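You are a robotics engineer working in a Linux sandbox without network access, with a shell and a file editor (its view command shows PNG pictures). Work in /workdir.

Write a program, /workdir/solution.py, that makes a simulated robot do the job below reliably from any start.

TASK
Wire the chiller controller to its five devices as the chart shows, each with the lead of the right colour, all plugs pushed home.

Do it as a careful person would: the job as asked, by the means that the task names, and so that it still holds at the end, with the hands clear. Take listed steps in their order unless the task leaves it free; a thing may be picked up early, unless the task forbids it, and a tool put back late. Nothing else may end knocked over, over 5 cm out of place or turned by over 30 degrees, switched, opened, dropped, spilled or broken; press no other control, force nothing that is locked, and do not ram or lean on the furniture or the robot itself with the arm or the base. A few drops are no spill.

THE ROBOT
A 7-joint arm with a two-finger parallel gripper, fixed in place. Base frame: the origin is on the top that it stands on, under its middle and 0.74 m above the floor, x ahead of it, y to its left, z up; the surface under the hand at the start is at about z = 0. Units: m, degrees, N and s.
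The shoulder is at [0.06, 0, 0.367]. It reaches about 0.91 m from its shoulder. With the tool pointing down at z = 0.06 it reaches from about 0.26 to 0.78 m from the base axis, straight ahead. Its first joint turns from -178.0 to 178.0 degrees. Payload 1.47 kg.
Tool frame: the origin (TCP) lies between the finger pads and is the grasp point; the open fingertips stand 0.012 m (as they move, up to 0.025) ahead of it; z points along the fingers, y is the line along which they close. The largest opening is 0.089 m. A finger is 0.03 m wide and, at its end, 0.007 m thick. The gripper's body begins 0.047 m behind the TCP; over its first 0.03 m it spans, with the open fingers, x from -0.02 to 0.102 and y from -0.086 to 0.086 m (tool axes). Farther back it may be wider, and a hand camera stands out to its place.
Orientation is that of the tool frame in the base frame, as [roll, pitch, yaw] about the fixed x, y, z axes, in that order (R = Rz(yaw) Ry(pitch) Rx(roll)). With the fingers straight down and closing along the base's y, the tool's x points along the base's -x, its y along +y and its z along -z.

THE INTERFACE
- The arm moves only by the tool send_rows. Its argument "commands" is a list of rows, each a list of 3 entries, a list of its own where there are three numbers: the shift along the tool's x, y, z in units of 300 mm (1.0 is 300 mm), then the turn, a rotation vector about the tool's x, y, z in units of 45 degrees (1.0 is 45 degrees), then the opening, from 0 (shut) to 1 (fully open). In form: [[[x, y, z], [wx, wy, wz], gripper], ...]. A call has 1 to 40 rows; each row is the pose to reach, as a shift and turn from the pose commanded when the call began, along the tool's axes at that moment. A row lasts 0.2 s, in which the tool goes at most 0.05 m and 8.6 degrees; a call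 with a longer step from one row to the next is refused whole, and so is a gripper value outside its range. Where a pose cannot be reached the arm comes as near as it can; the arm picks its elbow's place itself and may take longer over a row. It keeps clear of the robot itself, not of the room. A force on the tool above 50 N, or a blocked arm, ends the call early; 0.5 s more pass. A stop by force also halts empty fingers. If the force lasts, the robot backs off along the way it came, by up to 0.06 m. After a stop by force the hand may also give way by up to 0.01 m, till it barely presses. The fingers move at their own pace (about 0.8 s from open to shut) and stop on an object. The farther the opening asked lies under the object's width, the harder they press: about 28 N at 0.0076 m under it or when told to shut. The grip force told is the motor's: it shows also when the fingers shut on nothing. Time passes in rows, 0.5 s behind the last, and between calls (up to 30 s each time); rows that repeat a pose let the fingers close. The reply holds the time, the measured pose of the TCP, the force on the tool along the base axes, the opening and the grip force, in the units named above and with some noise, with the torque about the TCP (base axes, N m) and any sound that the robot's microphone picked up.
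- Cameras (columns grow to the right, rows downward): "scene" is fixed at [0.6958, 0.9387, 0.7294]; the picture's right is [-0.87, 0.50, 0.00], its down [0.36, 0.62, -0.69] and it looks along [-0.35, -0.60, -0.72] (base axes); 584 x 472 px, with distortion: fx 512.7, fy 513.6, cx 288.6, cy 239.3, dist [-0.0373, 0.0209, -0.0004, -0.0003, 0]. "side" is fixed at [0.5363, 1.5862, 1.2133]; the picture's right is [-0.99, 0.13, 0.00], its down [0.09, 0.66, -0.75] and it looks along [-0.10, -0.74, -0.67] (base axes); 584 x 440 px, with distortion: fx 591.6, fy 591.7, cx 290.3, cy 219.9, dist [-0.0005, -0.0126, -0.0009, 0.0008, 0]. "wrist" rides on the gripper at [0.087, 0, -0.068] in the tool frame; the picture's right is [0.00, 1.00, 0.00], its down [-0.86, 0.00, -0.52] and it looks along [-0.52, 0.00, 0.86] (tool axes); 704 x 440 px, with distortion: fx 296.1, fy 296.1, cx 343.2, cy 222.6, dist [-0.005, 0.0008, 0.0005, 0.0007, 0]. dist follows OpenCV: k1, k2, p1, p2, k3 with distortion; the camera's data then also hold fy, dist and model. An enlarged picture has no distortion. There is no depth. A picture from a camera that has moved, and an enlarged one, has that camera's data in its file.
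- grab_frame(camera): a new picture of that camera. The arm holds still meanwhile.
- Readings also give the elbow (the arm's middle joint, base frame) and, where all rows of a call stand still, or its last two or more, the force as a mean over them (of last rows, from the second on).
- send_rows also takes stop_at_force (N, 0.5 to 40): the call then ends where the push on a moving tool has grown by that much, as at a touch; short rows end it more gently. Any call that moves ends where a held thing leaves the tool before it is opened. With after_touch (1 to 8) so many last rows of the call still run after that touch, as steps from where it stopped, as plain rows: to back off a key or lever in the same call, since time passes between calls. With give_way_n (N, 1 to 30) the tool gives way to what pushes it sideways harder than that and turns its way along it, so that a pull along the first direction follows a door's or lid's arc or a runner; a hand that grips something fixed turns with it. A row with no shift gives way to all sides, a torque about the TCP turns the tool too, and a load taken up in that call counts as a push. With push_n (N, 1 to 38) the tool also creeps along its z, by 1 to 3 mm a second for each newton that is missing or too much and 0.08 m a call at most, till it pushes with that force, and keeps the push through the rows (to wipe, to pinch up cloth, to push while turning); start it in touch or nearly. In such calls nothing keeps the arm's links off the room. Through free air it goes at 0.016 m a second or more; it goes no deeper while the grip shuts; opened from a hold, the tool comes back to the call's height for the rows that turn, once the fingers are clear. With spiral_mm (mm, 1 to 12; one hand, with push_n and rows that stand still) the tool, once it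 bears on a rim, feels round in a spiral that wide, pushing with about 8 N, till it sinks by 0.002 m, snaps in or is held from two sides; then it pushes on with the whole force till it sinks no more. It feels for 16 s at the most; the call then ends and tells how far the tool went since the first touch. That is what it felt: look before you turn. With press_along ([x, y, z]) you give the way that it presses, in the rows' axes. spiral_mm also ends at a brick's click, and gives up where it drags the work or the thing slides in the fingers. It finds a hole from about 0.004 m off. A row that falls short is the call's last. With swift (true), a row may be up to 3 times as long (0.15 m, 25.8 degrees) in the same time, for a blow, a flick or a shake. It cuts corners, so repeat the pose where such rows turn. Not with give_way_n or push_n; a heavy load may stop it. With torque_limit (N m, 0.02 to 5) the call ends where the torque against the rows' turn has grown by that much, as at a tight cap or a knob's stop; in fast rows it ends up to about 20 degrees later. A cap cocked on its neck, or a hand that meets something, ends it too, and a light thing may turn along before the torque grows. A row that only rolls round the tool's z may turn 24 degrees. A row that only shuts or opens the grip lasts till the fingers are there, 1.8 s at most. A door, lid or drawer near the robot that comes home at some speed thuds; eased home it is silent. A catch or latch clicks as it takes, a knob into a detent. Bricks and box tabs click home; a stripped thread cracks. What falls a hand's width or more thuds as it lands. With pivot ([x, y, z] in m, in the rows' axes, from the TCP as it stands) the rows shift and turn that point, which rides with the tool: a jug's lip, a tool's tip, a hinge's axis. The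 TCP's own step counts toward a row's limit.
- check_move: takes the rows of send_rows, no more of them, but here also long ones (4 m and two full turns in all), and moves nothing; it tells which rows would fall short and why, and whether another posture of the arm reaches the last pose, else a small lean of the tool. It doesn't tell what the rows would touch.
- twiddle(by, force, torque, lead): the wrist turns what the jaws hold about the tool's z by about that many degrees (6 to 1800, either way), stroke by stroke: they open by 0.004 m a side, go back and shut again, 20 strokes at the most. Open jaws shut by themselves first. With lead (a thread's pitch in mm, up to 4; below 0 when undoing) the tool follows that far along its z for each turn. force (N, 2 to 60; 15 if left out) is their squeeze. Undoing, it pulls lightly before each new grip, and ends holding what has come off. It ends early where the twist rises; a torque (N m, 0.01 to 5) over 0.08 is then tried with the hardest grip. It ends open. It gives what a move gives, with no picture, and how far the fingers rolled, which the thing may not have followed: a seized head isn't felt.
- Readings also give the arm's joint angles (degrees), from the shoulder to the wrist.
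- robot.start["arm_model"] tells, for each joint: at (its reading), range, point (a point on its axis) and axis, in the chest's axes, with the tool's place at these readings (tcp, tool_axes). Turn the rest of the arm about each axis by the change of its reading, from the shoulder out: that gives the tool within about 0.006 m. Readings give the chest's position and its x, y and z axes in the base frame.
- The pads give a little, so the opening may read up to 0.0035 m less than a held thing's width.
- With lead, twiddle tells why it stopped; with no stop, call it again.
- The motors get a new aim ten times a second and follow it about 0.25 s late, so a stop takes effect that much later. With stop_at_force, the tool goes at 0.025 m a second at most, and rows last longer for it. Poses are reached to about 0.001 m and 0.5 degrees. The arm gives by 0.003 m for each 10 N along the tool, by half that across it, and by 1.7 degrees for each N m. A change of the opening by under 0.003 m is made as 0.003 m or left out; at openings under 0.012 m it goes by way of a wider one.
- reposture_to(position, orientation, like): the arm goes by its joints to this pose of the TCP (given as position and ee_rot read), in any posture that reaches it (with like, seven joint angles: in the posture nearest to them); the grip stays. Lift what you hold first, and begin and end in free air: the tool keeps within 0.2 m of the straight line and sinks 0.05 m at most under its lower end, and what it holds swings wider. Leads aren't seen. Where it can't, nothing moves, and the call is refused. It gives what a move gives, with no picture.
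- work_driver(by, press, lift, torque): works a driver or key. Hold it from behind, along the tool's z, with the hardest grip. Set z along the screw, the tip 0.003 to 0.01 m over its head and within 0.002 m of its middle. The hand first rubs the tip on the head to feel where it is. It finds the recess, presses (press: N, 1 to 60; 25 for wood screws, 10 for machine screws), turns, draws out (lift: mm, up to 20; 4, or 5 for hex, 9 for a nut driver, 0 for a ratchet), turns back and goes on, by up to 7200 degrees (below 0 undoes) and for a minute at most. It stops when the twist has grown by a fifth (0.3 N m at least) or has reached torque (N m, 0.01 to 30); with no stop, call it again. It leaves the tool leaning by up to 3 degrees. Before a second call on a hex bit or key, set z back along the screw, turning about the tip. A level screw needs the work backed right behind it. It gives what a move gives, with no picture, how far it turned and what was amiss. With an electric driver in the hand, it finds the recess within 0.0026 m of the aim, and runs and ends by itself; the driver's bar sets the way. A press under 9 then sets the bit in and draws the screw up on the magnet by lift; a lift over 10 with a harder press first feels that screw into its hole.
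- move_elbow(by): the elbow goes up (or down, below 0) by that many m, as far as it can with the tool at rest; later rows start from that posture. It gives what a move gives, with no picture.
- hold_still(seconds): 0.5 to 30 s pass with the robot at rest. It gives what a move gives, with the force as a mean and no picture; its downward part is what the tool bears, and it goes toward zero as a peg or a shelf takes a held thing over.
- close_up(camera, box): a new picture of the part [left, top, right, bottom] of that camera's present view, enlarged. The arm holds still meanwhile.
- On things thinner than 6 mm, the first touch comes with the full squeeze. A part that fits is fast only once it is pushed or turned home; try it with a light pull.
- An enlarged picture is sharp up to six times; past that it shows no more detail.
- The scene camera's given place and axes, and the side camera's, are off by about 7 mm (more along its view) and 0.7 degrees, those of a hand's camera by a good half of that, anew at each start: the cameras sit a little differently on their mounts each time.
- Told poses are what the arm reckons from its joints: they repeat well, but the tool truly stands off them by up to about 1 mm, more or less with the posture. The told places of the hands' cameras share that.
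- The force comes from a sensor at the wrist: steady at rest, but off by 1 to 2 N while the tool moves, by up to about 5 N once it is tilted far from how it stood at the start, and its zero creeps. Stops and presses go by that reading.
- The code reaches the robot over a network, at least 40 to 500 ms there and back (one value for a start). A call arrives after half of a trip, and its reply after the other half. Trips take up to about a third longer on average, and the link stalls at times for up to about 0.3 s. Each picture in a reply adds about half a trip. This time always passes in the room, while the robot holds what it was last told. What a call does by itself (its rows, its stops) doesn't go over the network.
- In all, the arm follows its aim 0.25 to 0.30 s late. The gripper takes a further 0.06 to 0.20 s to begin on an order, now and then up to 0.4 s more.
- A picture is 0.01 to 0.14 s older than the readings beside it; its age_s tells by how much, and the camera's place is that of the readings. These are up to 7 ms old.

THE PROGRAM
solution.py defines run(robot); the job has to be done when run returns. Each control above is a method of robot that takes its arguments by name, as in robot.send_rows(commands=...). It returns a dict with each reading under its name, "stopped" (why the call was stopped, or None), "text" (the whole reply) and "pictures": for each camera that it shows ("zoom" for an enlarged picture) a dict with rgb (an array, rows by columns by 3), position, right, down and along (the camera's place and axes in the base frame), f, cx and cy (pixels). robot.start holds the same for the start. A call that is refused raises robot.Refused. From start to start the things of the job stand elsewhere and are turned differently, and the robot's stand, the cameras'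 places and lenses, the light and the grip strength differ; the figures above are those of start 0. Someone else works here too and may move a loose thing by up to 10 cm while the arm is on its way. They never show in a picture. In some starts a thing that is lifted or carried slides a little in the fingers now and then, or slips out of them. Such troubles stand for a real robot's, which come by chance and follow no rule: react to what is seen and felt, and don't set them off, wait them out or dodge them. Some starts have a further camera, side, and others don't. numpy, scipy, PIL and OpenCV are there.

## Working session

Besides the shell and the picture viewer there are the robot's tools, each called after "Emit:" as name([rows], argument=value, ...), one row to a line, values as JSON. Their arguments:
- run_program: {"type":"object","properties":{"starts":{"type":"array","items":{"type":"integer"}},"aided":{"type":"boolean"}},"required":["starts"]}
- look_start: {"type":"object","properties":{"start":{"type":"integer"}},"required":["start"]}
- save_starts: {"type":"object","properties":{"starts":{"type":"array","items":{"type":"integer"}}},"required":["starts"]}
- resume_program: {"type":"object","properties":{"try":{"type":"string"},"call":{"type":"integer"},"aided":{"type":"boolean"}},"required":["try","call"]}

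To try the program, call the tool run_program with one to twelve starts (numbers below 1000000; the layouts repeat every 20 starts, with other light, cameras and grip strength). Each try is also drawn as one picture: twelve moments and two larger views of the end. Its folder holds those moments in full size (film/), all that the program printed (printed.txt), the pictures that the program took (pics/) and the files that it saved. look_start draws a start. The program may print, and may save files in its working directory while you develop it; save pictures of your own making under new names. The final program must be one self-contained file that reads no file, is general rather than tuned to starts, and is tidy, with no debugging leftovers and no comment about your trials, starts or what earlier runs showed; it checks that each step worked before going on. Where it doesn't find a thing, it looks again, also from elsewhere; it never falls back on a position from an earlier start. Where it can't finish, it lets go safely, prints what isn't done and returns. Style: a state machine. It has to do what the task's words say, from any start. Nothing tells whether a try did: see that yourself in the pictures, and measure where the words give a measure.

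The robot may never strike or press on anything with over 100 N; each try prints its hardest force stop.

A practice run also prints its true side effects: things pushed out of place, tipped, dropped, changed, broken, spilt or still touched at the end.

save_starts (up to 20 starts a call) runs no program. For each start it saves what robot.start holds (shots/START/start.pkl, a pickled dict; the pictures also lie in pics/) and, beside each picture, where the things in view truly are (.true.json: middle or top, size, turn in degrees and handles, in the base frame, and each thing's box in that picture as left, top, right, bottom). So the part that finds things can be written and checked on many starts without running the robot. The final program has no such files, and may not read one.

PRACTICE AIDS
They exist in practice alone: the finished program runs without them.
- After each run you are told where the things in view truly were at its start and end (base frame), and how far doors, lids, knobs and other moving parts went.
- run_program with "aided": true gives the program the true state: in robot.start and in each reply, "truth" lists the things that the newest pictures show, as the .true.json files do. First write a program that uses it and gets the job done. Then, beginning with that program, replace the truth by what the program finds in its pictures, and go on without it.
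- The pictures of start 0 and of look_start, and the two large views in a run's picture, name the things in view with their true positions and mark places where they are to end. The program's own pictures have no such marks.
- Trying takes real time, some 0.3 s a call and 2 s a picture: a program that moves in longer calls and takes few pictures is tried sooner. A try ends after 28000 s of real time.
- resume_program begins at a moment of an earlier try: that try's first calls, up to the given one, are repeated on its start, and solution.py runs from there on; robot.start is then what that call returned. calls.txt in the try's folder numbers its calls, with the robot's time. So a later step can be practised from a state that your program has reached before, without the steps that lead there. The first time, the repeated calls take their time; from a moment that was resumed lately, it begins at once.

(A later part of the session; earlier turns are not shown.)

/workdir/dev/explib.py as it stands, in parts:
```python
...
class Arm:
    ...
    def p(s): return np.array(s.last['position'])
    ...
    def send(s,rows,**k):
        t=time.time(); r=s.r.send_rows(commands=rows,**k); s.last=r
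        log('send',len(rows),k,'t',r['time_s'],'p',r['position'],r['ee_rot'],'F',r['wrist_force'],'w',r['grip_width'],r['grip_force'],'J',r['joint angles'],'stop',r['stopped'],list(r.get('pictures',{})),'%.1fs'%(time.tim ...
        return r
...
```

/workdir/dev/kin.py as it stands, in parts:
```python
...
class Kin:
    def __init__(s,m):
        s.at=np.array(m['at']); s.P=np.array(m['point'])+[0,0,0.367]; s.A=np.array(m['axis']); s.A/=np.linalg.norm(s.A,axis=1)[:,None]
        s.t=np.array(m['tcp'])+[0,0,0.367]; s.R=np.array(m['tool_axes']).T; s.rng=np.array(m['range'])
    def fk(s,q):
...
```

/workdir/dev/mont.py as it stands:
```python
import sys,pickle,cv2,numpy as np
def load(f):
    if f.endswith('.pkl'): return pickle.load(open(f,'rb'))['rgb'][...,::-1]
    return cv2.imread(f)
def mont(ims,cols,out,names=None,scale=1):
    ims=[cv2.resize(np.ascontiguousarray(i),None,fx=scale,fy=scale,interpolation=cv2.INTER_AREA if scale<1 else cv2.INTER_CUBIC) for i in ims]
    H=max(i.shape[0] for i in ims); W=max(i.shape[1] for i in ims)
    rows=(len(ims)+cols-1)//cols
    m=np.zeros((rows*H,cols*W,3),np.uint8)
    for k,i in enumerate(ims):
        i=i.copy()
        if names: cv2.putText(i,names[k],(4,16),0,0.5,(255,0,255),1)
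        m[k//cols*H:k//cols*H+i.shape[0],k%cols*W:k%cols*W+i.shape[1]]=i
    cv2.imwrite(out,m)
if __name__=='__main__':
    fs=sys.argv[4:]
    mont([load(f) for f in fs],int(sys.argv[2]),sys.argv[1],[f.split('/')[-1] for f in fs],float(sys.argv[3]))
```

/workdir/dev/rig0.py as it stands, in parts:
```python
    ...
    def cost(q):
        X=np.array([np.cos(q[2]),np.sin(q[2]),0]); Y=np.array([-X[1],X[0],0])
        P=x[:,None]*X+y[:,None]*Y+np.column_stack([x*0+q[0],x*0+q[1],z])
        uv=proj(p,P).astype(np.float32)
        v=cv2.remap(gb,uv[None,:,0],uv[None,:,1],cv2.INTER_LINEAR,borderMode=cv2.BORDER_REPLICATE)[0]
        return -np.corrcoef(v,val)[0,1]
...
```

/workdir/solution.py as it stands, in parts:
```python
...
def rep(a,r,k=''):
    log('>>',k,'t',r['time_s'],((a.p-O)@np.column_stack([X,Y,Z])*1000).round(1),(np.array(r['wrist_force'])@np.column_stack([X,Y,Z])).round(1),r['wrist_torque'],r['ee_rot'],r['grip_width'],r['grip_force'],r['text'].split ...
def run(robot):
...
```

Emit:
resume_program(try="004_start0", call=24)

```text
start 0: the program ran to its end; ended at 50 s after 18 calls; force stops 1, the hardest at 53 N; side effects: none; picture: runs/005_start0/film.png
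truly, at the start (base frame, m): red lead middle [0.359, 0.308, 0.003]; red plug middle [0.502, 0.475, 0.007], turned -40.0 degrees; red plug middle [0.216, 0.141, 0.007], turned -40.0 degrees; blue lead middle [0.307, 0.444, 0.003]; blue plug middle [0.473, 0.588, 0.007], turned 130.0 degrees; blue plug middle [0.141, 0.3, 0.007], turned -49.0 degrees; black lead middle [0.46, 0.384, 0.003]; black plug middle [0.617, 0.538, 0.007], turned -46.0 degrees; black plug middle [0.302, 0.232, 0.007], turned 133.0 degrees; green lead middle [0.327, 0.409, 0.003]; green plug middle [0.492, 0.554, 0.007], turned -49.0 degrees; green plug middle [0.161, 0.265, 0.007], turned 131.0 degrees; yellow lead middle [0.426, 0.446, 0.003]; yellow plug middle [0.581, 0.601, 0.007], turned 135.0 degrees; yellow plug middle [0.271, 0.29, 0.007], turned -45.0 degrees; wiring chart middle [0.664, 0.102, 0.133], turned -130.0 degrees
truly, at the end (base frame, m): red lead middle [0.359, 0.308, 0.003]; red plug middle [0.502, 0.475, 0.007], turned -40.0 degrees; red plug middle [0.216, 0.141, 0.007], turned -40.0 degrees; blue lead middle [0.307, 0.444, 0.003]; blue plug middle [0.473, 0.588, 0.007], turned 130.0 degrees; blue plug middle [0.141, 0.3, 0.007], turned -49.0 degrees; black lead middle [0.46, 0.384, 0.003]; black plug middle [0.617, 0.538, 0.007], turned -46.0 degrees; black plug middle [0.302, 0.232, 0.007], turned 133.0 degrees; green lead middle [0.327, 0.409, 0.003]; green plug middle [0.492, 0.554, 0.007], turned -50.0 degrees; green plug middle [0.161, 0.265, 0.007], turned 131.0 degrees; yellow lead middle [0.438, 0.453, 0.014]; yellow plug middle [0.582, 0.599, 0.007], turned -55.0 degrees; yellow plug middle [0.441, 0.28, 0.04], turned 63.0 degrees; wiring chart middle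 [0.664, 0.102, 0.133], turned -130.0 degrees
```

```bash
cd /workdir/runs/005_start0; grep -v -e '^shot' -e '^zoom' -e chest -e '^send' log.txt | cut -c1-330; python3 ../../dev/mont.py ../../tmp/m.png 5 0.8 z8.pkl z14.pkl z20.pkl z26.pkl z32.pkl z38.pkl zo.pkl b1.pkl
```

```text
>>  t 21.6 [ 40.5 -32.3  59.8] [ 0.  -0.1 -0.2] [-0.03, -0.02, 0.0] [-180.0, 0.1, 135.0] 0.014 28.2 [] []
>> 8 t 25.2 [ 40.5 -26.1  60. ] [ 1.7 -8.5  2. ] [0.04, 0.1, -0.04] [-179.9, -0.3, 135.3] 0.014 28.0 [] []
>> 14 t 28.9 [ 40.6 -24.4  60.2] [  2.3 -14.1   2.4] [0.1, 0.14, -0.06] [-179.8, -0.6, 135.6] 0.014 27.6 [] []
>> 20 t 32.6 [ 40.5 -20.1  60.2] [  1.6 -21.1   2.9] [0.06, 0.14, -0.15] [-179.8, -0.8, 135.8] 0.014 27.6 ['heard: snap'] ['heard: snap']
>> 26 t 36.3 [ 40.6 -19.9  60.1] [  2.2 -25.7   3.5] [0.17, 0.22, -0.18] [-179.8, -1.1, 136.0] 0.014 27.7 [] []
>> 32 t 40.0 [ 40.7 -16.7  59.4] [  2.2 -32.3   2.3] [0.29, 0.38, -0.21] [-179.7, -1.5, 136.2] 0.014 28.1 [] []
>> 38 t 43.6 [ 40.8 -16.7  59.3] [  3.1 -38.3   3. ] [0.11, 0.13, -0.3] [-179.7, -1.4, 136.4] 0.014 27.9 [] []
time_s: 43.6
position: [0.4403, 0.2801, 0.0593]
ee_rot: [-179.7, -1.4, 136.4]
wrist_force: [-29.3, 24.9, 3.0]
mean force: [-28.48, 24.53, 2.96]
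wrist_torque: [0.11, 0.13, -0.3]
grip_width: 0.014
grip_force: 27.9
joint angles: [26.1, 31.1, 9.0, 126.4, -8.4, 23.7, -94.8]
elbow: [0.232, 0.0939, 0.5909]
joints allow a turn about the tool's z of: [320.0, -120.0]
>> back t 45.1 [ 40.8 -16.7  59.3] [  3.3 -35.5   2.8] [0.07, 0.04, -0.32] [-179.7, -1.3, 136.3] 0.014 28.1 [] []
>> open t 47.6 [ 40.7 -16.8  59.3] [ 0.1 -0.6 -0.2] [-0.05, -0.06, 0.01] [-179.7, -1.3, 136.1] 0.0236 0.2 [] []
```

View /workdir/tmp/m.png

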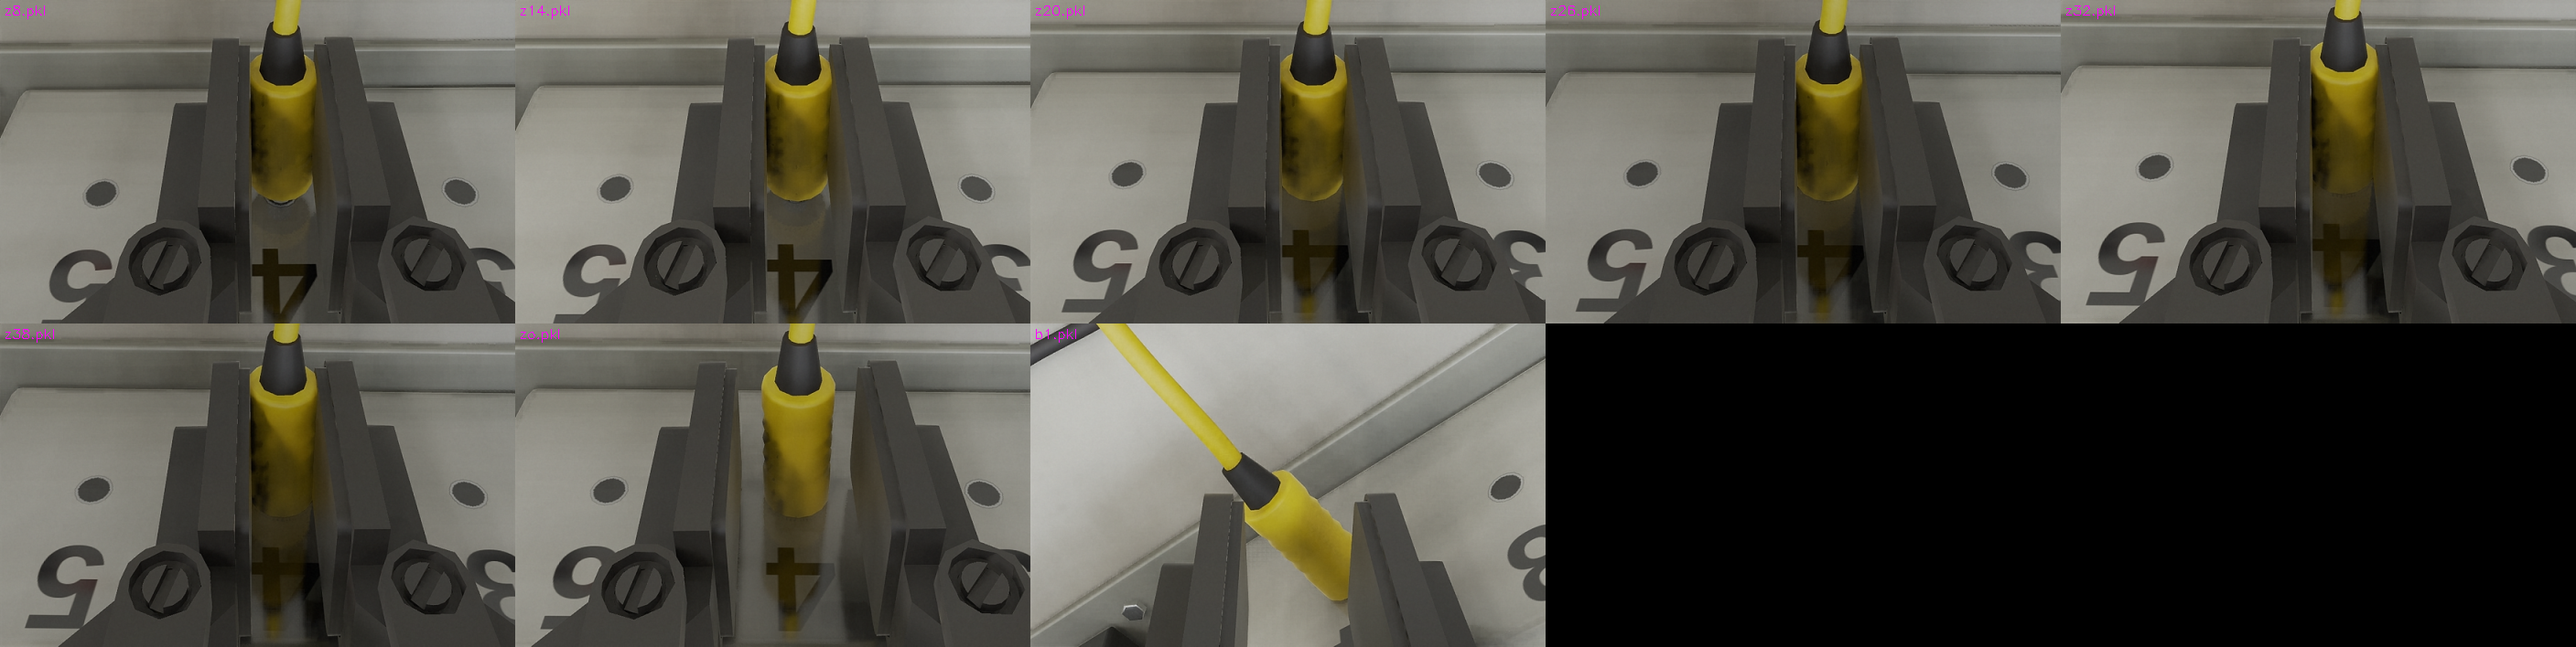

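```bash
cd /workdir
cat > dev/p1_base.py <<'EOF'
"""Wire the chiller controller to its five devices as the chart shows."""
import cv2
import numpy as np
from scipy.optimize import least_squares, minimize
from scipy.spatial.transform import Rotation

UP = np.array([0.0, 0.0, 1.0])

# The unit, in its own frame: origin on the bench under port 3, x towards port 5, y into the panel, z up.
PORTS = {"1": -0.08, "2": -0.04, "3": 0.0, "4": 0.04, "5": 0.08}
DEVICES = {"PUMP": -0.294, "FLOW": -0.1725, "TEMP": 0.158, "VALVE": 0.233, "FAN": 0.3195}
SOCKETS = {**PORTS, **DEVICES}
SOCKET_Z, CONTROLLER_TOP, DEVICE_TOP = 0.04, 0.074, 0.065
HOLE_RADIUS, RING_RADIUS = 0.0033, 0.00365

# The leads. Places on a plug are measured along it from the middle of its body, towards the pin.
COLOURS = ("red", "black", "blue", "yellow", "green")
BODY_HALF, BODY_RADIUS, PIN_TIP, BOOT_END, CORD_RADIUS = 0.015, 0.007, 0.025, -0.025, 0.0025
CORD_LENGTH = 0.39

# The hand.
FULL_OPENING, FINGER_TIP, FINGER_HALF, FINGER_THICK = 0.089, 0.025, 0.015, 0.007


class Trouble(Exception):
    """A step did not work."""


def unit(v):
    return np.asarray(v, float) / np.linalg.norm(v)


def direction(degrees):
    return np.array([np.cos(np.radians(degrees)), np.sin(np.radians(degrees)), 0.0])


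def bearing(v):
    return np.degrees(np.arctan2(v[1], v[0]))


def wrap(degrees):
    return (degrees + 180.0) % 360.0 - 180.0


def turn(axis, degrees):
    return Rotation.from_rotvec(np.asarray(axis) * np.radians(degrees)).as_matrix()


def tool_axes(heading, lean=0.0, roll=0.0):
    """Fingers down, with the camera behind them as seen along `heading`; they lean ahead and roll about it."""
    ahead = direction(heading)
    side = np.cross(UP, ahead)
    return turn(ahead, roll) @ turn(side, -lean) @ np.column_stack([-ahead, side, -UP])


class Frame:
    """A level frame, given by its origin and yaw in the base frame."""

    def __init__(self, origin=(0.0, 0.0, 0.0), yaw=0.0):
        self.origin, self.yaw = np.array(origin, float), float(yaw)
        self.axes = turn(UP, yaw)

    def to_base(self, points):
        return np.asarray(points) @ self.axes.T + self.origin

    def from_base(self, points):
        return (np.asarray(points) - self.origin) @ self.axes


# ---------------------------------------------------------------------------------------------- the arm

class Kinematics:
    """Forward and inverse kinematics from the arm model that the robot tells."""

    def __init__(self, start):
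        model = start["arm_model"]
        chest, axes = np.array(start["chest position"]), np.array(start["chest axes"]).T
        self.at, self.limits = np.array(model["at"]), np.array(model["range"])
        self.points = np.array(model["point"]) @ axes.T + chest
        self.axes = np.array([unit(a) for a in np.array(model["axis"]) @ axes.T])
        self.cross = [np.cross(np.eye(3), a) for a in self.axes]
        self.tcp, self.tool = axes @ model["tcp"] + chest, axes @ np.array(model["tool_axes"]).T
        self.shoulder = self.points[0]

    def forward(self, joints):
        """The tool's place and axes, and each joint's point and axis."""
        rot, shift, points, axes = np.eye(3), np.zeros(3), [], []
        for angle, point, axis, k in zip(np.radians(joints - self.at), self.points, self.axes, self.cross):
            points.append(rot @ point + shift)
            axes.append(rot @ axis)
            rot = rot @ (np.eye(3) + np.sin(angle) * k + (1 - np.cos(angle)) * k @ k)
            shift = points[-1] - rot @ point
        return rot @ self.tcp + shift, rot @ self.tool, np.array(points), np.array(axes)

    def solve(self, place, axes, side=None):
        """Joint angles for a pose, with the elbow high and room at the joints' ends; None if there are none.

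        `side` (1 or -1) names the end of the last joint's range to use where the pose lies near both.
        """
        azimuth = bearing(place - self.shoulder)
        roll = wrap(azimuth - bearing(-axes[:, 0]) - 180.0)
        if side and roll * side < -120.0:
            roll += 360.0 * side
        joints = np.array([azimuth, 20.0, 0.0, 120.0, 0.0, 45.0, np.clip(roll, -160.0, 160.0)])
        low, high = self.limits.T
        for step in range(70):
            tcp, tool, points, spins = self.forward(joints)
            error = np.r_[place - tcp, 0.3 * Rotation.from_matrix(axes @ tool.T).as_rotvec()]
            jacobian = np.vstack([np.cross(spins, tcp - points).T, 0.3 * spins.T])
            inverse = jacobian.T @ np.linalg.inv(jacobian @ jacobian.T + 1e-4 * np.eye(6))
            wish = np.maximum(low + 15 - joints, 0) - np.maximum(joints - high + 15, 0)
            wish[3], wish[2] = 0.0, wish[2] - 0.05 * joints[2]
            change = np.degrees(inverse @ error)
            if step < 60:
                change += (np.eye(7) - inverse @ jacobian) @ wish
            joints = np.clip(joints + change * min(1.0, 15.0 / (np.abs(change).max() + 1e-9)), low + 4, high - 4)
        return joints if np.linalg.norm(error) < 5e-4 else None


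class Hand:
    """Moves the tool and takes pictures. All poses are in `frame`."""

    def __init__(self, robot):
        self.robot, self.reply = robot, robot.start
        self.kinematics = Kinematics(robot.start)
        self.frame = Frame()
        self.mount = np.zeros(6)
        self.opening = robot.start["grip_width"]

    @property
    def place(self):
        return self.frame.from_base(self.reply["position"])

    @property
    def axes(self):
        return self.frame.axes.T @ Rotation.from_euler("xyz", self.reply["ee_rot"], degrees=True).as_matrix()

    @property
    def force(self):
        return self.frame.axes.T @ self.reply.get("mean force", self.reply["wrist_force"])

    @property
    def width(self):
        return self.reply["grip_width"]

    @property
    def shoulder(self):
        return self.frame.from_base(self.kinematics.shoulder)

    def joints_for(self, place, axes, side=None):
        return self.kinematics.solve(self.frame.to_base(place), self.frame.axes @ axes, side)

    def row(self, shift=(0.0, 0.0, 0.0), spin=(0.0, 0.0, 0.0)):
        return [[float(v) / 0.3 for v in shift], [float(v) / 45.0 for v in spin],
                float(np.clip(self.opening / FULL_OPENING, 0.0, 1.0))]

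    def send(self, rows, **options):
        try:
            self.reply = self.robot.send_rows(commands=rows, **options)
        except self.robot.Refused as refusal:
            raise Trouble(f"a move was refused: {refusal}") from refusal
        return self.reply["stopped"]

    def rows_to(self, place, axes, step):
        shift = self.axes.T @ (place - self.place)
        spin = Rotation.from_matrix(self.axes.T @ axes).as_rotvec(degrees=True)
        count = int(min(36, max(1, np.ceil(np.linalg.norm(shift) / step), np.ceil(np.linalg.norm(spin) / 7.5))))
        return [self.row(shift * k / count, spin * k / count) for k in range(1, count + 1)]

    def move(self, place, axes=None, step=0.03, rest=1, **options):
        """A straight move. Returns why it was stopped, or None."""
        rows = self.rows_to(np.asarray(place), self.axes if axes is None else axes, step)
        return self.send(rows + rows[-1:] * rest, **options)

    def swing(self, place, axes, side=None):
        """A move by the joints, into a posture with the elbow high."""
        joints = self.joints_for(place, axes, side)
        if joints is None:
            raise Trouble("a pose is out of reach")
        try:
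            self.reply = self.robot.reposture_to(
                position=self.frame.to_base(place).tolist(), like=joints.tolist(),
                orientation=Rotation.from_matrix(self.frame.axes @ axes).as_euler("xyz", degrees=True).tolist())
        except self.robot.Refused as refusal:
            raise Trouble(f"a swing was refused: {refusal}") from refusal
        return self.reply["stopped"]

    def grip(self, opening):
        self.opening = opening
        self.send([self.row()] * 2)

    def look(self, box=None, camera="wrist"):
        """A picture, or an enlarged part of one, from the hand at rest."""
        if box is None:
            picture = self.robot.grab_frame(camera=camera)["pictures"][camera]
        else:
            picture = self.robot.close_up(camera=camera, box=[int(round(v)) for v in box])["pictures"]["zoom"]
        return View(picture, self.frame, self.mount if camera == "wrist" else None)
EOF
cat > dev/p2_see.py <<'EOF'


# --------------------------------------------------------------------------------------------- pictures

class View:
    """A picture with its camera, placed in a frame. `mount` corrects the camera's told place and axes."""

    def __init__(self, picture, frame, mount=None):
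        self.picture, self.rgb = picture, np.ascontiguousarray(picture["rgb"])
        self.place = frame.from_base(picture["position"])
        self.axes = frame.axes.T @ np.column_stack([picture["right"], picture["down"], picture["along"]])
        if mount is not None:
            self.place = self.place + self.axes @ mount[:3]
            self.axes = self.axes @ Rotation.from_rotvec(mount[3:]).as_matrix()
        self.focal = np.array([picture["f"], picture.get("fy", picture["f"])])
        self.centre = np.array([picture["cx"], picture["cy"]])
        self.size = np.array(self.rgb.shape[1::-1])

    def project(self, points):
        seen = (np.asarray(points) - self.place) @ self.axes
        depth = np.maximum(seen[..., 2], 1e-3)
        x, y = np.clip(seen[..., 0] / depth, -3, 3), np.clip(seen[..., 1] / depth, -3, 3)
        if "dist" in self.picture:
            k1, k2, p1, p2, _ = self.picture["dist"]
            r = np.minimum(x * x + y * y, 2.5)
            gain = 1 + k1 * r + k2 * r * r
            x, y = x * gain + 2 * p1 * x * y + p2 * (r + 2 * x * x), y * gain + p1 * (r + 2 * y * y) + 2 * p2 * x * y
        return np.stack([x, y], -1) * self.focal + self.centre

    def shows(self, points, margin=0):
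        pixels = self.project(points)
        return np.all((pixels >= margin) & (pixels <= self.size - 1 - margin), -1)

    def sample(self, image, points):
        """The values of `image` (the picture, or something made from it) at a grid of points."""
        pixels = self.project(points).astype(np.float32)
        return cv2.remap(image, pixels[..., 0], pixels[..., 1], cv2.INTER_LINEAR, borderMode=cv2.BORDER_REPLICATE)

    def grey(self, blur=0.0):
        grey = self.rgb.astype(np.float32).mean(2)
        return cv2.GaussianBlur(grey, (0, 0), blur) if blur else grey


def grid(origin, across, xs, down, ys):
    return np.asarray(origin) + xs[None, :, None] * np.asarray(across) + ys[:, None, None] * np.asarray(down)


def correlate(image, template, floor):
    """Normalised correlation in which patches with less contrast than `floor` score low."""
    template = ((template - template.mean()) / template.std()).astype(np.float32)
    rows, cols = template.shape

    def mean(a):
        return cv2.blur(a, (cols, rows), anchor=(0, 0))[:a.shape[0] - rows + 1, :a.shape[1] - cols + 1]

    variance = np.maximum(mean(image * image) - mean(image) ** 2, 0)
    return cv2.matchTemplate(image, template, cv2.TM_CCORR) / template.size / np.sqrt(variance + floor ** 2)


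def refine(cost, first, steps, tolerance=0.02):
    """Minimises `cost` near `first`; `steps` gives the scale of each number."""
    first, steps = np.asarray(first, float), np.asarray(steps, float)
    simplex = np.vstack([np.zeros(len(first)), np.eye(len(first))])
    result = minimize(lambda q: cost(first + q * steps), simplex[0], method="Nelder-Mead",
                      options={"initial_simplex": simplex, "xatol": tolerance, "fatol": 1.0, "maxfev": 600})
    return first + result.x * steps, result.fun


def unit_top(step):
    """Points on the top faces of the controller and the terminal boxes, and their brightness (nan: elsewhere)."""
    x, y = np.meshgrid(np.arange(-0.35, 0.35, step), np.arange(0.002, 0.104, step))
    z, shade = np.full(x.shape, CONTROLLER_TOP), np.where(np.abs(x) < 0.104, 1.0, np.nan)
    shade[(np.abs(x + 0.038) < 0.049) & (np.abs(y - 0.0605) < 0.0175)] = 0.0  # display
    shade[(np.abs(x) < 0.085) & (np.abs(y - 0.093) < 0.005)] = 0.65  # name
    for at in (0.034, 0.056, 0.078):
        shade[np.hypot(x - at, y - 0.061) < 0.0078] = 0.3  # keys
    for at in PORTS.values():
        shade[(np.abs(x - at) < 0.007) & (np.abs(y - 0.016) < 0.011)] = 0.5  # port numbers
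    for at in DEVICES.values():
        box = (np.abs(x - at) < 0.027) & (y < 0.034)
        shade[box], z[box] = 0.1, DEVICE_TOP
        shade[(np.abs(x - at) < 0.023) & (np.abs(y - 0.017) < 0.013)] = 0.85  # labels
    return np.dstack([x, y, z]), shade


def find_unit(view):
    """The unit's frame as a picture in the base frame shows it, and how well it matches (0 to 1)."""
    grey, step = view.grey(1.0), 0.005
    points, shade = unit_top(step)
    columns = np.abs(points[0, :, 0]) < 0.104
    template, corner = np.nan_to_num(shade[:, columns]), points[0, columns][0]
    span, guesses = np.arange(-1.1, 1.1, step), []
    for yaw in range(0, 360, 6):
        plane = grid(CONTROLLER_TOP * UP, direction(yaw), span, direction(yaw + 90), span)
        _, score, _, (i, j) = cv2.minMaxLoc(correlate(view.sample(grey, plane) * view.shows(plane), template, 12))
        guesses.append((score, *(plane[j, i] - turn(UP, yaw) @ corner)[:2], yaw))
    points, shade = unit_top(0.002)
    points, shade = points[~np.isnan(shade)], shade[~np.isnan(shade)]

    def mismatch(q):
        seen = view.sample(grey, Frame((q[0], q[1], 0), q[2]).to_base(points)[None])[0]
        return -np.mean((seen - seen.mean()) * (shade - shade.mean())) / shade.std() / np.hypot(seen.std(), 5)

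    fits = [refine(mismatch, guess[1:], (0.005, 0.005, 2.5)) for guess in sorted(guesses)[-5:]]
    (x, y, yaw), cost = min(fits, key=lambda fit: fit[1])
    return Frame((x, y, 0), yaw), -cost


def socket_place(name):
    return np.array([SOCKETS[name], 0.0, SOCKET_Z])


def socket_scores(view, name, reach):
    """How well an empty socket matches on the panel around its expected place: the scores and their points."""
    step, half = 0.0002, 27
    near = np.arange(-half, half + 1) * step
    radius = np.hypot(near[None], near[:, None])
    if name in PORTS:
        template = np.clip((radius - HOLE_RADIUS) / 0.0004 + 0.5, 0, 1)
    else:
        template = np.exp(-((radius - RING_RADIUS) / 0.0004) ** 2)
    span = np.arange(-half - round(reach / step), half + round(reach / step) + 1) * step
    plane = grid(socket_place(name), (1, 0, 0), span, -UP, span)
    scores = correlate(view.sample(view.grey(), plane), template, 2.0)
    plane = plane[half:-half, half:-half]
    return scores * view.shows(plane, 12), plane


def find_socket(view, name, reach):
    """Where the picture shows an empty socket on the panel, or None."""
    scores, plane = socket_scores(view, name, reach)
    _, best, _, (i, j) = cv2.minMaxLoc(scores)
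    if best < (0.85 if name in PORTS else 0.55) or min(i, j) == 0 or max(i, j) == len(scores) - 1:
        return None
    weights = np.maximum(scores[j - 1:j + 2, i - 1:i + 2] - 0.9 * best, 0)
    return np.tensordot(weights, plane[j - 1:j + 2, i - 1:i + 2], 2) / weights.sum()


def fit_mount(sightings, frame, mount):
    """The unit's frame and the hand camera's mount that agree best with (picture, socket, pixel) sightings."""
    def errors(q):
        trial, out = Frame(q[:3], q[3]), []
        for picture, name, pixel in sightings:
            view, place = View(picture, trial, q[4:]), socket_place(name)
            out.append((view.project(place) - pixel) / view.focal * np.linalg.norm(place - view.place) / 0.0002)
        return np.concatenate(out + [q[2:3] / 0.002, q[4:7] / 0.004, q[7:] / 0.007])

    scale = np.r_[[0.001] * 3, 0.1, [0.001] * 6]
    fit = least_squares(errors, np.r_[frame.origin, frame.yaw, mount], x_scale=scale, loss="soft_l1", f_scale=2.0)
    misses = np.linalg.norm(fit.fun[:2 * len(sightings)].reshape(-1, 2), axis=1) * 0.0002
    return Frame(fit.x[:3], fit.x[3]), fit.x[4:], float(np.median(misses))
EOF
cat > dev/wrap.py <<'EOF'


# ======== development wrapper (not part of the final program)
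import pickle, time, traceback, builtins
def log(*a):
    with open('log.txt', 'a') as f: builtins.print(*a, file=f)
np.set_printoptions(precision=4, suppress=True, linewidth=200)
class Spy:
    def __init__(s, r): s._r = r; s.start = r.start; s.Refused = r.Refused; s.n = 0
    def __getattr__(s, name):
        f = getattr(s._r, name)
        def call(**k):
            s.n += 1
            try: r = f(**k)
            except s.Refused as e:
                log(f'#{s.n} {name} REFUSED {e}'); s.n -= 1; raise
            o = {a: b for a, b in k.items() if a not in ('commands', 'position', 'orientation', 'like')}
            if 'position' in r and 'joint angles' in r:
                fr = HAND[0].frame if HAND else Frame()
                extra = [l for l in r['text'].split('\n') if ':' not in l[:45] or l.startswith('heard') or l.startswith('stopped') or l.startswith('spiral')]
                log(f"  #{s.n} {name[:4]} {len(k.get('commands', []))} {o or ''} t{r['time_s']} p{(fr.from_base(r['position'])*1000).round(1)} F{(fr.axes.T@r['wrist_force']).round(1)} w{r['grip_width']*1000:.1f}/{r['grip_force']} J{np.round(r['joint angles']).astype(int)} {extra or ''}")
            else: log(f'  #{s.n} {name} {o}', r['text'][:200] if name == 'check_move' else '')
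            return r
        return call
HAND = []
_hand_init = Hand.__init__
def _hi(self, robot): _hand_init(self, robot); HAND[:] = [self]
Hand.__init__ = _hi
def dump(name, obj): pickle.dump(obj, open(name + '.pkl', 'wb'))
_run = run
def run(robot):
    try: _run(Spy(robot))
    except Exception: print(traceback.format_exc()); log(traceback.format_exc())
EOF
cat > dev/e5.py <<'EOF'


PORT_VIEWS = ((0.0, -0.06, 0.13, 90, 10, 0), (0.0, -0.055, 0.11, 120, 10, 0), (0.0, -0.055, 0.11, 60, 10, 0),
              (0.0, -0.045, 0.11, 90, 0, 22), (0.0, -0.045, 0.11, 90, 0, -22), (0.0, -0.05, 0.08, 90, 0, 0))
def run(robot):
    hand = Hand(robot)
    frame, match = find_unit(View(robot.start['scene'], Frame()))
    log('unit', frame.origin, frame.yaw, match)
    hand.frame = frame
    hand.move(np.r_[hand.place[:2], 0.38])
    hand.swing(np.array([0, -0.13, 0.33]), tool_axes(90, -18))
    v = hand.look()
    frame, match = find_unit(View(v.picture, Frame()))
    log('unit', frame.origin, frame.yaw, match)
    hand.frame = frame
    sightings = []
    for x, y, z, heading, lean, roll in PORT_VIEWS:
        hand.swing(np.array([x, y, z]), tool_axes(heading, lean, roll))
        view = hand.look((120, 100, 570, 382))
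        for name in PORTS:
            found = find_socket(view, name, 0.016 if len(sightings) < 10 else 0.006)
            log(name, None if found is None else (found - socket_place(name)) * 1000)
            if found is not None: sightings.append((view.picture, name, view.project(found)))
        if sightings:
            hand.frame, hand.mount, miss = fit_mount(sightings, hand.frame, hand.mount)
        log('fit', hand.frame.origin, hand.frame.yaw, hand.mount * 1000, miss)
    print('fit', hand.frame.origin, hand.frame.yaw, hand.mount * 1000, miss, len(sightings))
    hand.grip(0.025)
    hand.swing(np.array([0, -0.13, 0.33]), tool_axes(90, -18))
    views = [hand.look(), hand.look((0, 10, 420, 273)), hand.look((284, 10, 704, 273))]
    looks = []
    truth = [t for t in robot.start['truth'] if 'plug' in t['name']] if isinstance(robot.start['truth'], list) else [t for t in robot.start['truth']['things'] if 'plug' in t['name']]
    for t in truth:
        P = hand.frame.from_base(t['centre']); h = wrap(t['yaw'] + 90 - hand.frame.yaw)
        if direction(h)[0] * P[0] < 0: h = wrap(h + 180)
        d = np.linalg.norm((P - hand.shoulder)[:2])
        if not 0.25 < d < 0.66 or P[0] * hand.shoulder[0] < 0: continue
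        try:
            hand.swing(P + 0.05 * direction(h) + [0, 0, 0.12], tool_axes(h))
            a = hand.look(); b = hand.look(np.r_[a.project(P) - (100, 62), a.project(P) + (100, 62)].clip(0, 700))
            hand.move(P - 0.004 * direction(h) + [0, 0, 0.06], tool_axes(h), rest=2)
            c = hand.look(); e = hand.look(np.r_[c.project(P) - (100, 62), c.project(P) + (100, 62)].clip(0, 700))
            looks.append((t['name'], P, h, [v.picture for v in (a, b, c, e)]))
            hand.move(hand.place + [0, 0, 0.08])
        except Trouble as e: log(e)
    dump('data', dict(frame=(hand.frame.origin, hand.frame.yaw), mount=hand.mount, survey=[v.picture for v in views], looks=looks, truth=truth))
EOF
sed -i "s/robot.start\['scene'\]/robot.start['pictures']['scene']/" dev/e5.py
cat dev/p1_base.py dev/p2_see.py dev/e5.py dev/wrap.py > solution.py
```

```text
(no output)
```

Emit:
run_program(starts=[1,6,15,17], aided=true)

```text
start 1: the program ran to its end; ended at 41 s after 34 calls; force stops 0; side effects: none; picture: runs/006_start1/film.png
truly, at the start (base frame, m): red lead middle [0.344, 0.204, 0.005]; red plug middle [0.53, 0.319, 0.007], turned -59.0 degrees; red plug middle [0.17, 0.071, 0.007], turned 133.0 degrees; blue lead middle [0.319, 0.21, 0.007]; blue plug middle [0.435, 0.398, 0.007], turned -32.0 degrees; blue plug middle [0.212, 0.019, 0.007], turned 155.0 degrees; black lead middle [0.498, 0.271, 0.003]; black plug middle [0.659, 0.421, 0.007], turned -48.0 degrees; black plug middle [0.334, 0.124, 0.007], turned 132.0 degrees; green lead middle [0.406, 0.337, 0.003]; green plug middle [0.553, 0.501, 0.007], turned -42.0 degrees; green plug middle [0.259, 0.174, 0.007], turned 138.0 degrees; yellow lead middle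 [0.439, 0.285, 0.005]; yellow plug middle [0.604, 0.424, 0.007], turned 139.0 degrees; yellow plug middle [0.239, 0.219, 0.008], turned -100.0 degrees
truly, at the end (base frame, m): red lead middle [0.344, 0.204, 0.005]; red plug middle [0.53, 0.319, 0.007], turned -59.0 degrees; red plug middle [0.17, 0.071, 0.007], turned 133.0 degrees; blue lead middle [0.319, 0.21, 0.007]; blue plug middle [0.435, 0.398, 0.007], turned -32.0 degrees; blue plug middle [0.212, 0.019, 0.007], turned 155.0 degrees; black lead middle [0.498, 0.271, 0.003]; black plug middle [0.659, 0.421, 0.007], turned -48.0 degrees; black plug middle [0.334, 0.124, 0.007], turned 132.0 degrees; green lead middle [0.406, 0.337, 0.003]; green plug middle [0.553, 0.501, 0.007], turned -42.0 degrees; green plug middle [0.259, 0.174, 0.007], turned 138.0 degrees; yellow lead middle [0.439, 0.285, 0.005]; yellow plug middle [0.604, 0.424, 0.007], turned 139.0 degrees; yellow plug middle [0.239, 0.219, 0.008], turned -100.0 degrees
fit [ 0.5159  0.1914 -0.0003] 225.1340897258386 [ 6.6077  0.2532  1.4206 -2.6535  3.5739  6.2456] 0.000194410653293051 26

start 6: the program ran to its end; ended at 43 s after 48 calls; force stops 0; side effects: none; picture: runs/006_start6/film.png
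truly, at the start (base frame, m): red lead middle [0.356, -0.517, 0.003]; red plug middle [0.201, -0.361, 0.007], turned 45.0 degrees; red plug middle [0.511, -0.673, 0.007], turned 45.0 degrees; blue lead middle [0.26, -0.598, 0.003]; blue plug middle [0.085, -0.465, 0.007], turned -128.0 degrees; blue plug middle [0.435, -0.731, 0.007], turned 53.0 degrees; black lead middle [0.287, -0.379, 0.003]; black plug middle [0.125, -0.23, 0.007], turned 47.0 degrees; black plug middle [0.447, -0.53, 0.007], turned -133.0 degrees; green lead middle [0.168, -0.434, 0.004]; green plug middle [0.024, -0.269, 0.007], turned 41.0 degrees; green plug middle [0.314, -0.598, 0.007], turned -129.0 degrees; yellow lead middle [0.223, -0.486, 0.003]; yellow plug middle [0.09, -0.311, 0.007], turned -139.0 degrees; yellow plug middle [0.36, -0.657, 0.007], turned 46.0 degrees
truly, at the end (base frame, m): red lead middle [0.356, -0.517, 0.003]; red plug middle [0.201, -0.361, 0.007], turned 45.0 degrees; red plug middle [0.511, -0.673, 0.007], turned 45.0 degrees; blue lead middle [0.26, -0.598, 0.003]; blue plug middle [0.085, -0.465, 0.007], turned -128.0 degrees; blue plug middle [0.435, -0.731, 0.007], turned 53.0 degrees; black lead middle [0.287, -0.379, 0.003]; black plug middle [0.125, -0.23, 0.007], turned 47.0 degrees; black plug middle [0.447, -0.53, 0.007], turned -133.0 degrees; green lead middle [0.168, -0.434, 0.004]; green plug middle [0.024, -0.269, 0.007], turned 41.0 degrees; green plug middle [0.314, -0.598, 0.007], turned -129.0 degrees; yellow lead middle [0.223, -0.486, 0.003]; yellow plug middle [0.09, -0.311, 0.007], turned -139.0 degrees; yellow plug middle [0.36, -0.657, 0.007], turned 46.0 degrees
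fit [ 0.3747 -0.4033 -0.0002] 314.9802561771744 [0.9233 0.3829 1.1545 7.9773 4.0928 8.6777] 7.372529747892126e-05 24

start 15: the program ran to its end; ended at 49 s after 41 calls; force stops 0; side effects: none; picture: runs/006_start15/film.png
truly, at the start (base frame, m): red lead middle [0.458, 0.254, 0.003]; red plug middle [0.603, 0.419, 0.007], turned -41.0 degrees; red plug middle [0.312, 0.089, 0.007], turned -41.0 degrees; blue lead middle [0.475, 0.438, 0.003]; blue plug middle [0.632, 0.59, 0.007], turned 138.0 degrees; blue plug middle [0.314, 0.289, 0.007], turned -42.0 degrees; black lead middle [0.544, 0.324, 0.003]; black plug middle [0.691, 0.487, 0.007], turned -42.0 degrees; black plug middle [0.395, 0.163, 0.007], turned 138.0 degrees; green lead middle [0.387, 0.281, 0.004]; green plug middle [0.465, 0.483, 0.007], turned -15.0 degrees; green plug middle [0.259, 0.106, 0.007], turned 138.0 degrees; yellow lead middle [0.43, 0.366, 0.004]; yellow plug middle [0.524, 0.56, 0.007], turned -11.0 degrees; yellow plug middle [0.297, 0.193, 0.007], turned 142.0 degrees; wiring chart middle [0.719, 0.034, 0.133], turned -133.0 degrees
truly, at the end (base frame, m): red lead middle [0.458, 0.254, 0.003]; red plug middle [0.603, 0.419, 0.007], turned -41.0 degrees; red plug middle [0.312, 0.089, 0.007], turned -41.0 degrees; blue lead middle [0.475, 0.438, 0.003]; blue plug middle [0.632, 0.59, 0.007], turned 138.0 degrees; blue plug middle [0.314, 0.289, 0.007], turned -42.0 degrees; black lead middle [0.544, 0.324, 0.003]; black plug middle [0.691, 0.487, 0.007], turned -42.0 degrees; black plug middle [0.395, 0.163, 0.007], turned 138.0 degrees; green lead middle [0.387, 0.281, 0.004]; green plug middle [0.465, 0.483, 0.007], turned -15.0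 degrees; green plug middle [0.259, 0.106, 0.007], turned 138.0 degrees; yellow lead middle [0.43, 0.366, 0.004]; yellow plug middle [0.524, 0.56, 0.007], turned -11.0 degrees; yellow plug middle [0.297, 0.193, 0.007], turned 142.0 degrees; wiring chart middle [0.719, 0.034, 0.133], turned -133.0 degrees
fit [ 0.5517  0.2273 -0.    ] 224.4862503304204 [1.6888 2.3454 0.6134 4.6901 1.1467 8.3146] 0.00011837966846698164 24

start 17: the program ran to its end; ended at 51 s after 41 calls; force stops 0; side effects: none; picture: runs/006_start17/film.png
truly, at the start (base frame, m): red lead middle [0.424, 0.224, 0.003]; red plug middle [0.58, 0.372, 0.007], turned 150.0 degrees; red plug middle [0.243, 0.101, 0.007], turned 38.0 degrees; blue lead middle [0.397, 0.417, 0.003]; blue plug middle [0.573, 0.548, 0.007], turned 126.0 degrees; blue plug middle [0.221, 0.285, 0.007], turned -53.0 degrees; black lead middle [0.511, 0.257, 0.004]; black plug middle [0.649, 0.427, 0.011], turned -37.0 degrees; black plug middle [0.364, 0.094, 0.007], turned 140.0 degrees; green lead middle [0.54, 0.37, 0.003]; green plug middle [0.73, 0.48, 0.007], turned -58.0 degrees; green plug middle [0.351, 0.26, 0.007], turned 129.0 degrees; yellow lead middle [0.405, 0.227, 0.006]; yellow plug middle [0.518, 0.415, 0.007], turned -28.0 degrees; yellow plug middle [0.266, 0.058, 0.007], turned 135.0 degrees
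truly, at the end (base frame, m): red lead middle [0.424, 0.224, 0.003]; red plug middle [0.58, 0.372, 0.007], turned 150.0 degrees; red plug middle [0.243, 0.101, 0.007], turned 38.0 degrees; blue lead middle [0.397, 0.417, 0.003]; blue plug middle [0.573, 0.548, 0.007], turned 126.0 degrees; blue plug middle [0.221, 0.285, 0.007], turned -53.0 degrees; black lead middle [0.511, 0.257, 0.004]; black plug middle [0.649, 0.427, 0.011], turned -37.0 degrees; black plug middle [0.364, 0.094, 0.007], turned 140.0 degrees; green lead middle [0.54, 0.37, 0.003]; green plug middle [0.73, 0.48, 0.007], turned -58.0 degrees; green plug middle [0.351, 0.26, 0.007], turned 129.0 degrees; yellow lead middle [0.405, 0.227, 0.006]; yellow plug middle [0.518, 0.415, 0.007], turned -28.0 degrees; yellow plug middle [0.266, 0.058, 0.007], turned 135.0 degrees
fit [ 0.5507  0.2266 -0.001 ] 225.19614704138885 [-0.4904  1.6655  1.213  -6.2385 10.1865  2.8081] 0.00011733722156315902 24
```

```bash
cd /workdir; ls runs; cut -c1-170 runs/*_start15/log.txt | grep -v -e '^[1-5] ' -e close_up -e grab_frame | head -40
```

```text
002_start0
003_start0
004_start0
005_start0
006_start1
006_start15
006_start17
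006_start6
unit [0.5507 0.1815 0.    ] 225.55044906820456 0.7850802632058129
  #1 send 4  t3.2 p[270.4 127.2 380.4] F[ 0.1  0.1 -0.3] w88.8/0.0 J[-103  -51   63  119   44   90  128] 
  #2 repo 0  t8.9 p[  -0.7 -130.   329.5] F[ 0.4 -1.1  0.6] w88.8/0.1 J[  21    7    6  109   17   71 -115] 
unit [0.5507 0.2251 0.    ] 225.08402443361962 0.7384924985700152
  #4 repo 0  t12.8 p[  0.3 -60.  130. ] F[-0.3  0.3  0. ] w88.8/0.1 J[ 36  26  -3 118 -15  35 -89] 
fit [ 0.5495  0.2273 -0.0001] 224.97970936066318 [-0.0009  0.188  -0.2168 -0.1318  1.9599  1.6968] 5.243516205277037e-05
  #6 repo 0  t14.8 p[  0.5 -55.3 109.7] F[ 0.2  0.1 -0.1] w88.8/0.0 J[  35   27   -3  123  -15   24 -119] 
fit [ 0.552   0.2282 -0.0002] 224.96055277698184 [2.2487 1.8423 0.7281 3.943  2.499  1.437 ] 8.132545282786357e-05
  #8 repo 0  t17.2 p[ -0.3 -55.5 109.8] F[-0.2  0.4 -0.2] w88.8/0.0 J[ 33  32   0 112 -15  40 -60] 
fit [0.552  0.2276 0.0001] 224.9293801642621 [1.378  2.2238 0.5652 3.6925 4.118  2.5581] 0.00013940314418657966
  #10 repo 0  t19.9 p[  0.5 -45.  109.9] F[ 0.2 -0.8  0. ] w88.8/0.1 J[  17   27   14  133   20    0 -127] 
fit [ 0.5518  0.2273 -0.0002] 224.60141755195474 [1.6704 2.0076 0.8389 3.7677 1.5637 6.8145] 0.00012393498482926428
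  #12 repo 0  t22.6 p[ -0.3 -45.  110.1] F[-0.2 -0.1 -0.5] w88.8/0.0 J[  30   44    1   88   -6   69 -100] 
fit [ 0.5517  0.2273 -0.    ] 224.50172428644098 [ 1.9336  2.1264  0.6866  3.7197 -0.0363  8.1666] 0.00010148710786174887
  #14 repo 0  t24.7 p[  0.1 -50.3  79.9] F[ 0.1 -0.1  0.3] w88.8/0.0 J[  29   34    1  115   -2   31 -103] 
fit [ 0.5517  0.2273 -0.    ] 224.4862503304204 [1.6888 2.3454 0.6134 4.6901 1.1467 8.3146] 0.00011837966846698164
  #16 send 2  t27.0 p[  0.6 -50.1  79.8] F[ 0.1 -0.2  0.1] w24.8/0.1 J[  29   34    1  115   -1   31 -104] 
  #17 repo 0  t28.7 p[   0.2 -130.1  329.5] F[ 0.6 -1.1  0.3] w24.8/0.2 J[  29   11    2  104   18   70 -110] 
a pose is out of reach
  #21 repo 0  t32.8 p[ 176.9 -207.7  126.5] F[-0.3 -0.1  0.4] w24.8/0.0 J[ 44   0   5 157   0  22   1] 
  #24 send 5  t35.1 p[ 121.8 -210.2   67.2] F[0.3 0.  0.1] w24.8/0.1 J[ 47  20   1 145  -1  15   1] 
  #27 send 4  t37.3 p[ 122.1 -210.9  148. ] F[ 0.  -0.3  0.1] w24.8/0.1 J[ 46   5   2 146   0  30   1] 
  #28 repo 0  t38.7 p[207.  -60.5 127.4] F[-0.2 -0.6  0.1] w24.8/0.0 J[ 32  -1  -9 158   0  22 -25] 
  #31 send 5  t41.1 p[152.7 -64.1  65.9] F[0.2 0.1 0.1] w24.8/0.0 J[ 32  19  -5 148   6  14 -26] 
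  #34 send 4  t43.3 p[152.8 -64.9 146.5] F[ 0.4 -0.1  0.2] w24.8/0.1 J[ 34   3  -7 148   1  29 -22] 
  #35 repo 0  t44.7 p[ 255.5 -147.6  126.9] F[ 0.1 -0.2  0. ] w24.8/0.0 J[ 38 -13  -1 172  -1  21 -15] 
  #38 send 5  t47.1 p[ 201.7 -154.    66.4] F[ 0.1 -0.2  0.2] w24.8/0.1 J[ 39  12   0 160   0   8 -12] 
  #41 send 4  t49.3 p[ 202.4 -154.4  146.7] F[0.  0.  0.2] w24.8/0.0 J[ 38  -8   1 161   0  27 -12] 
```

```bash
cd /workdir/dev; cat > dl.py <<'EOF'
import pickle,glob,sys
exec(open('/workdir/dev/p1_base.py').read()); exec(open('/workdir/dev/p2_see.py').read())
from mont import mont
np.set_printoptions(precision=4,suppress=True,linewidth=200)
def data(run):
    d=pickle.load(open(f'/workdir/runs/{run}/data.pkl','rb')); d['F']=Frame(*d['frame']); return d
EOF
python3 -c "
from dl import *
ims=[]
for s in (1,6,17):
    d=data(f'006_start{s}')
    ims+=[p['rgb'][...,::-1] for p in (d['survey'][0],d['survey'][2],d['looks'][0][3][2])]
d=data('006_start1')
ims+=[d['looks'][0][3][1]['rgb'][...,::-1],d['looks'][0][3][3]['rgb'][...,::-1],d['looks'][-1][3][3]['rgb'][...,::-1]]
mont(ims,3,'../tmp/m.png',scale=0.8)
"
```

```text
(no output)
```

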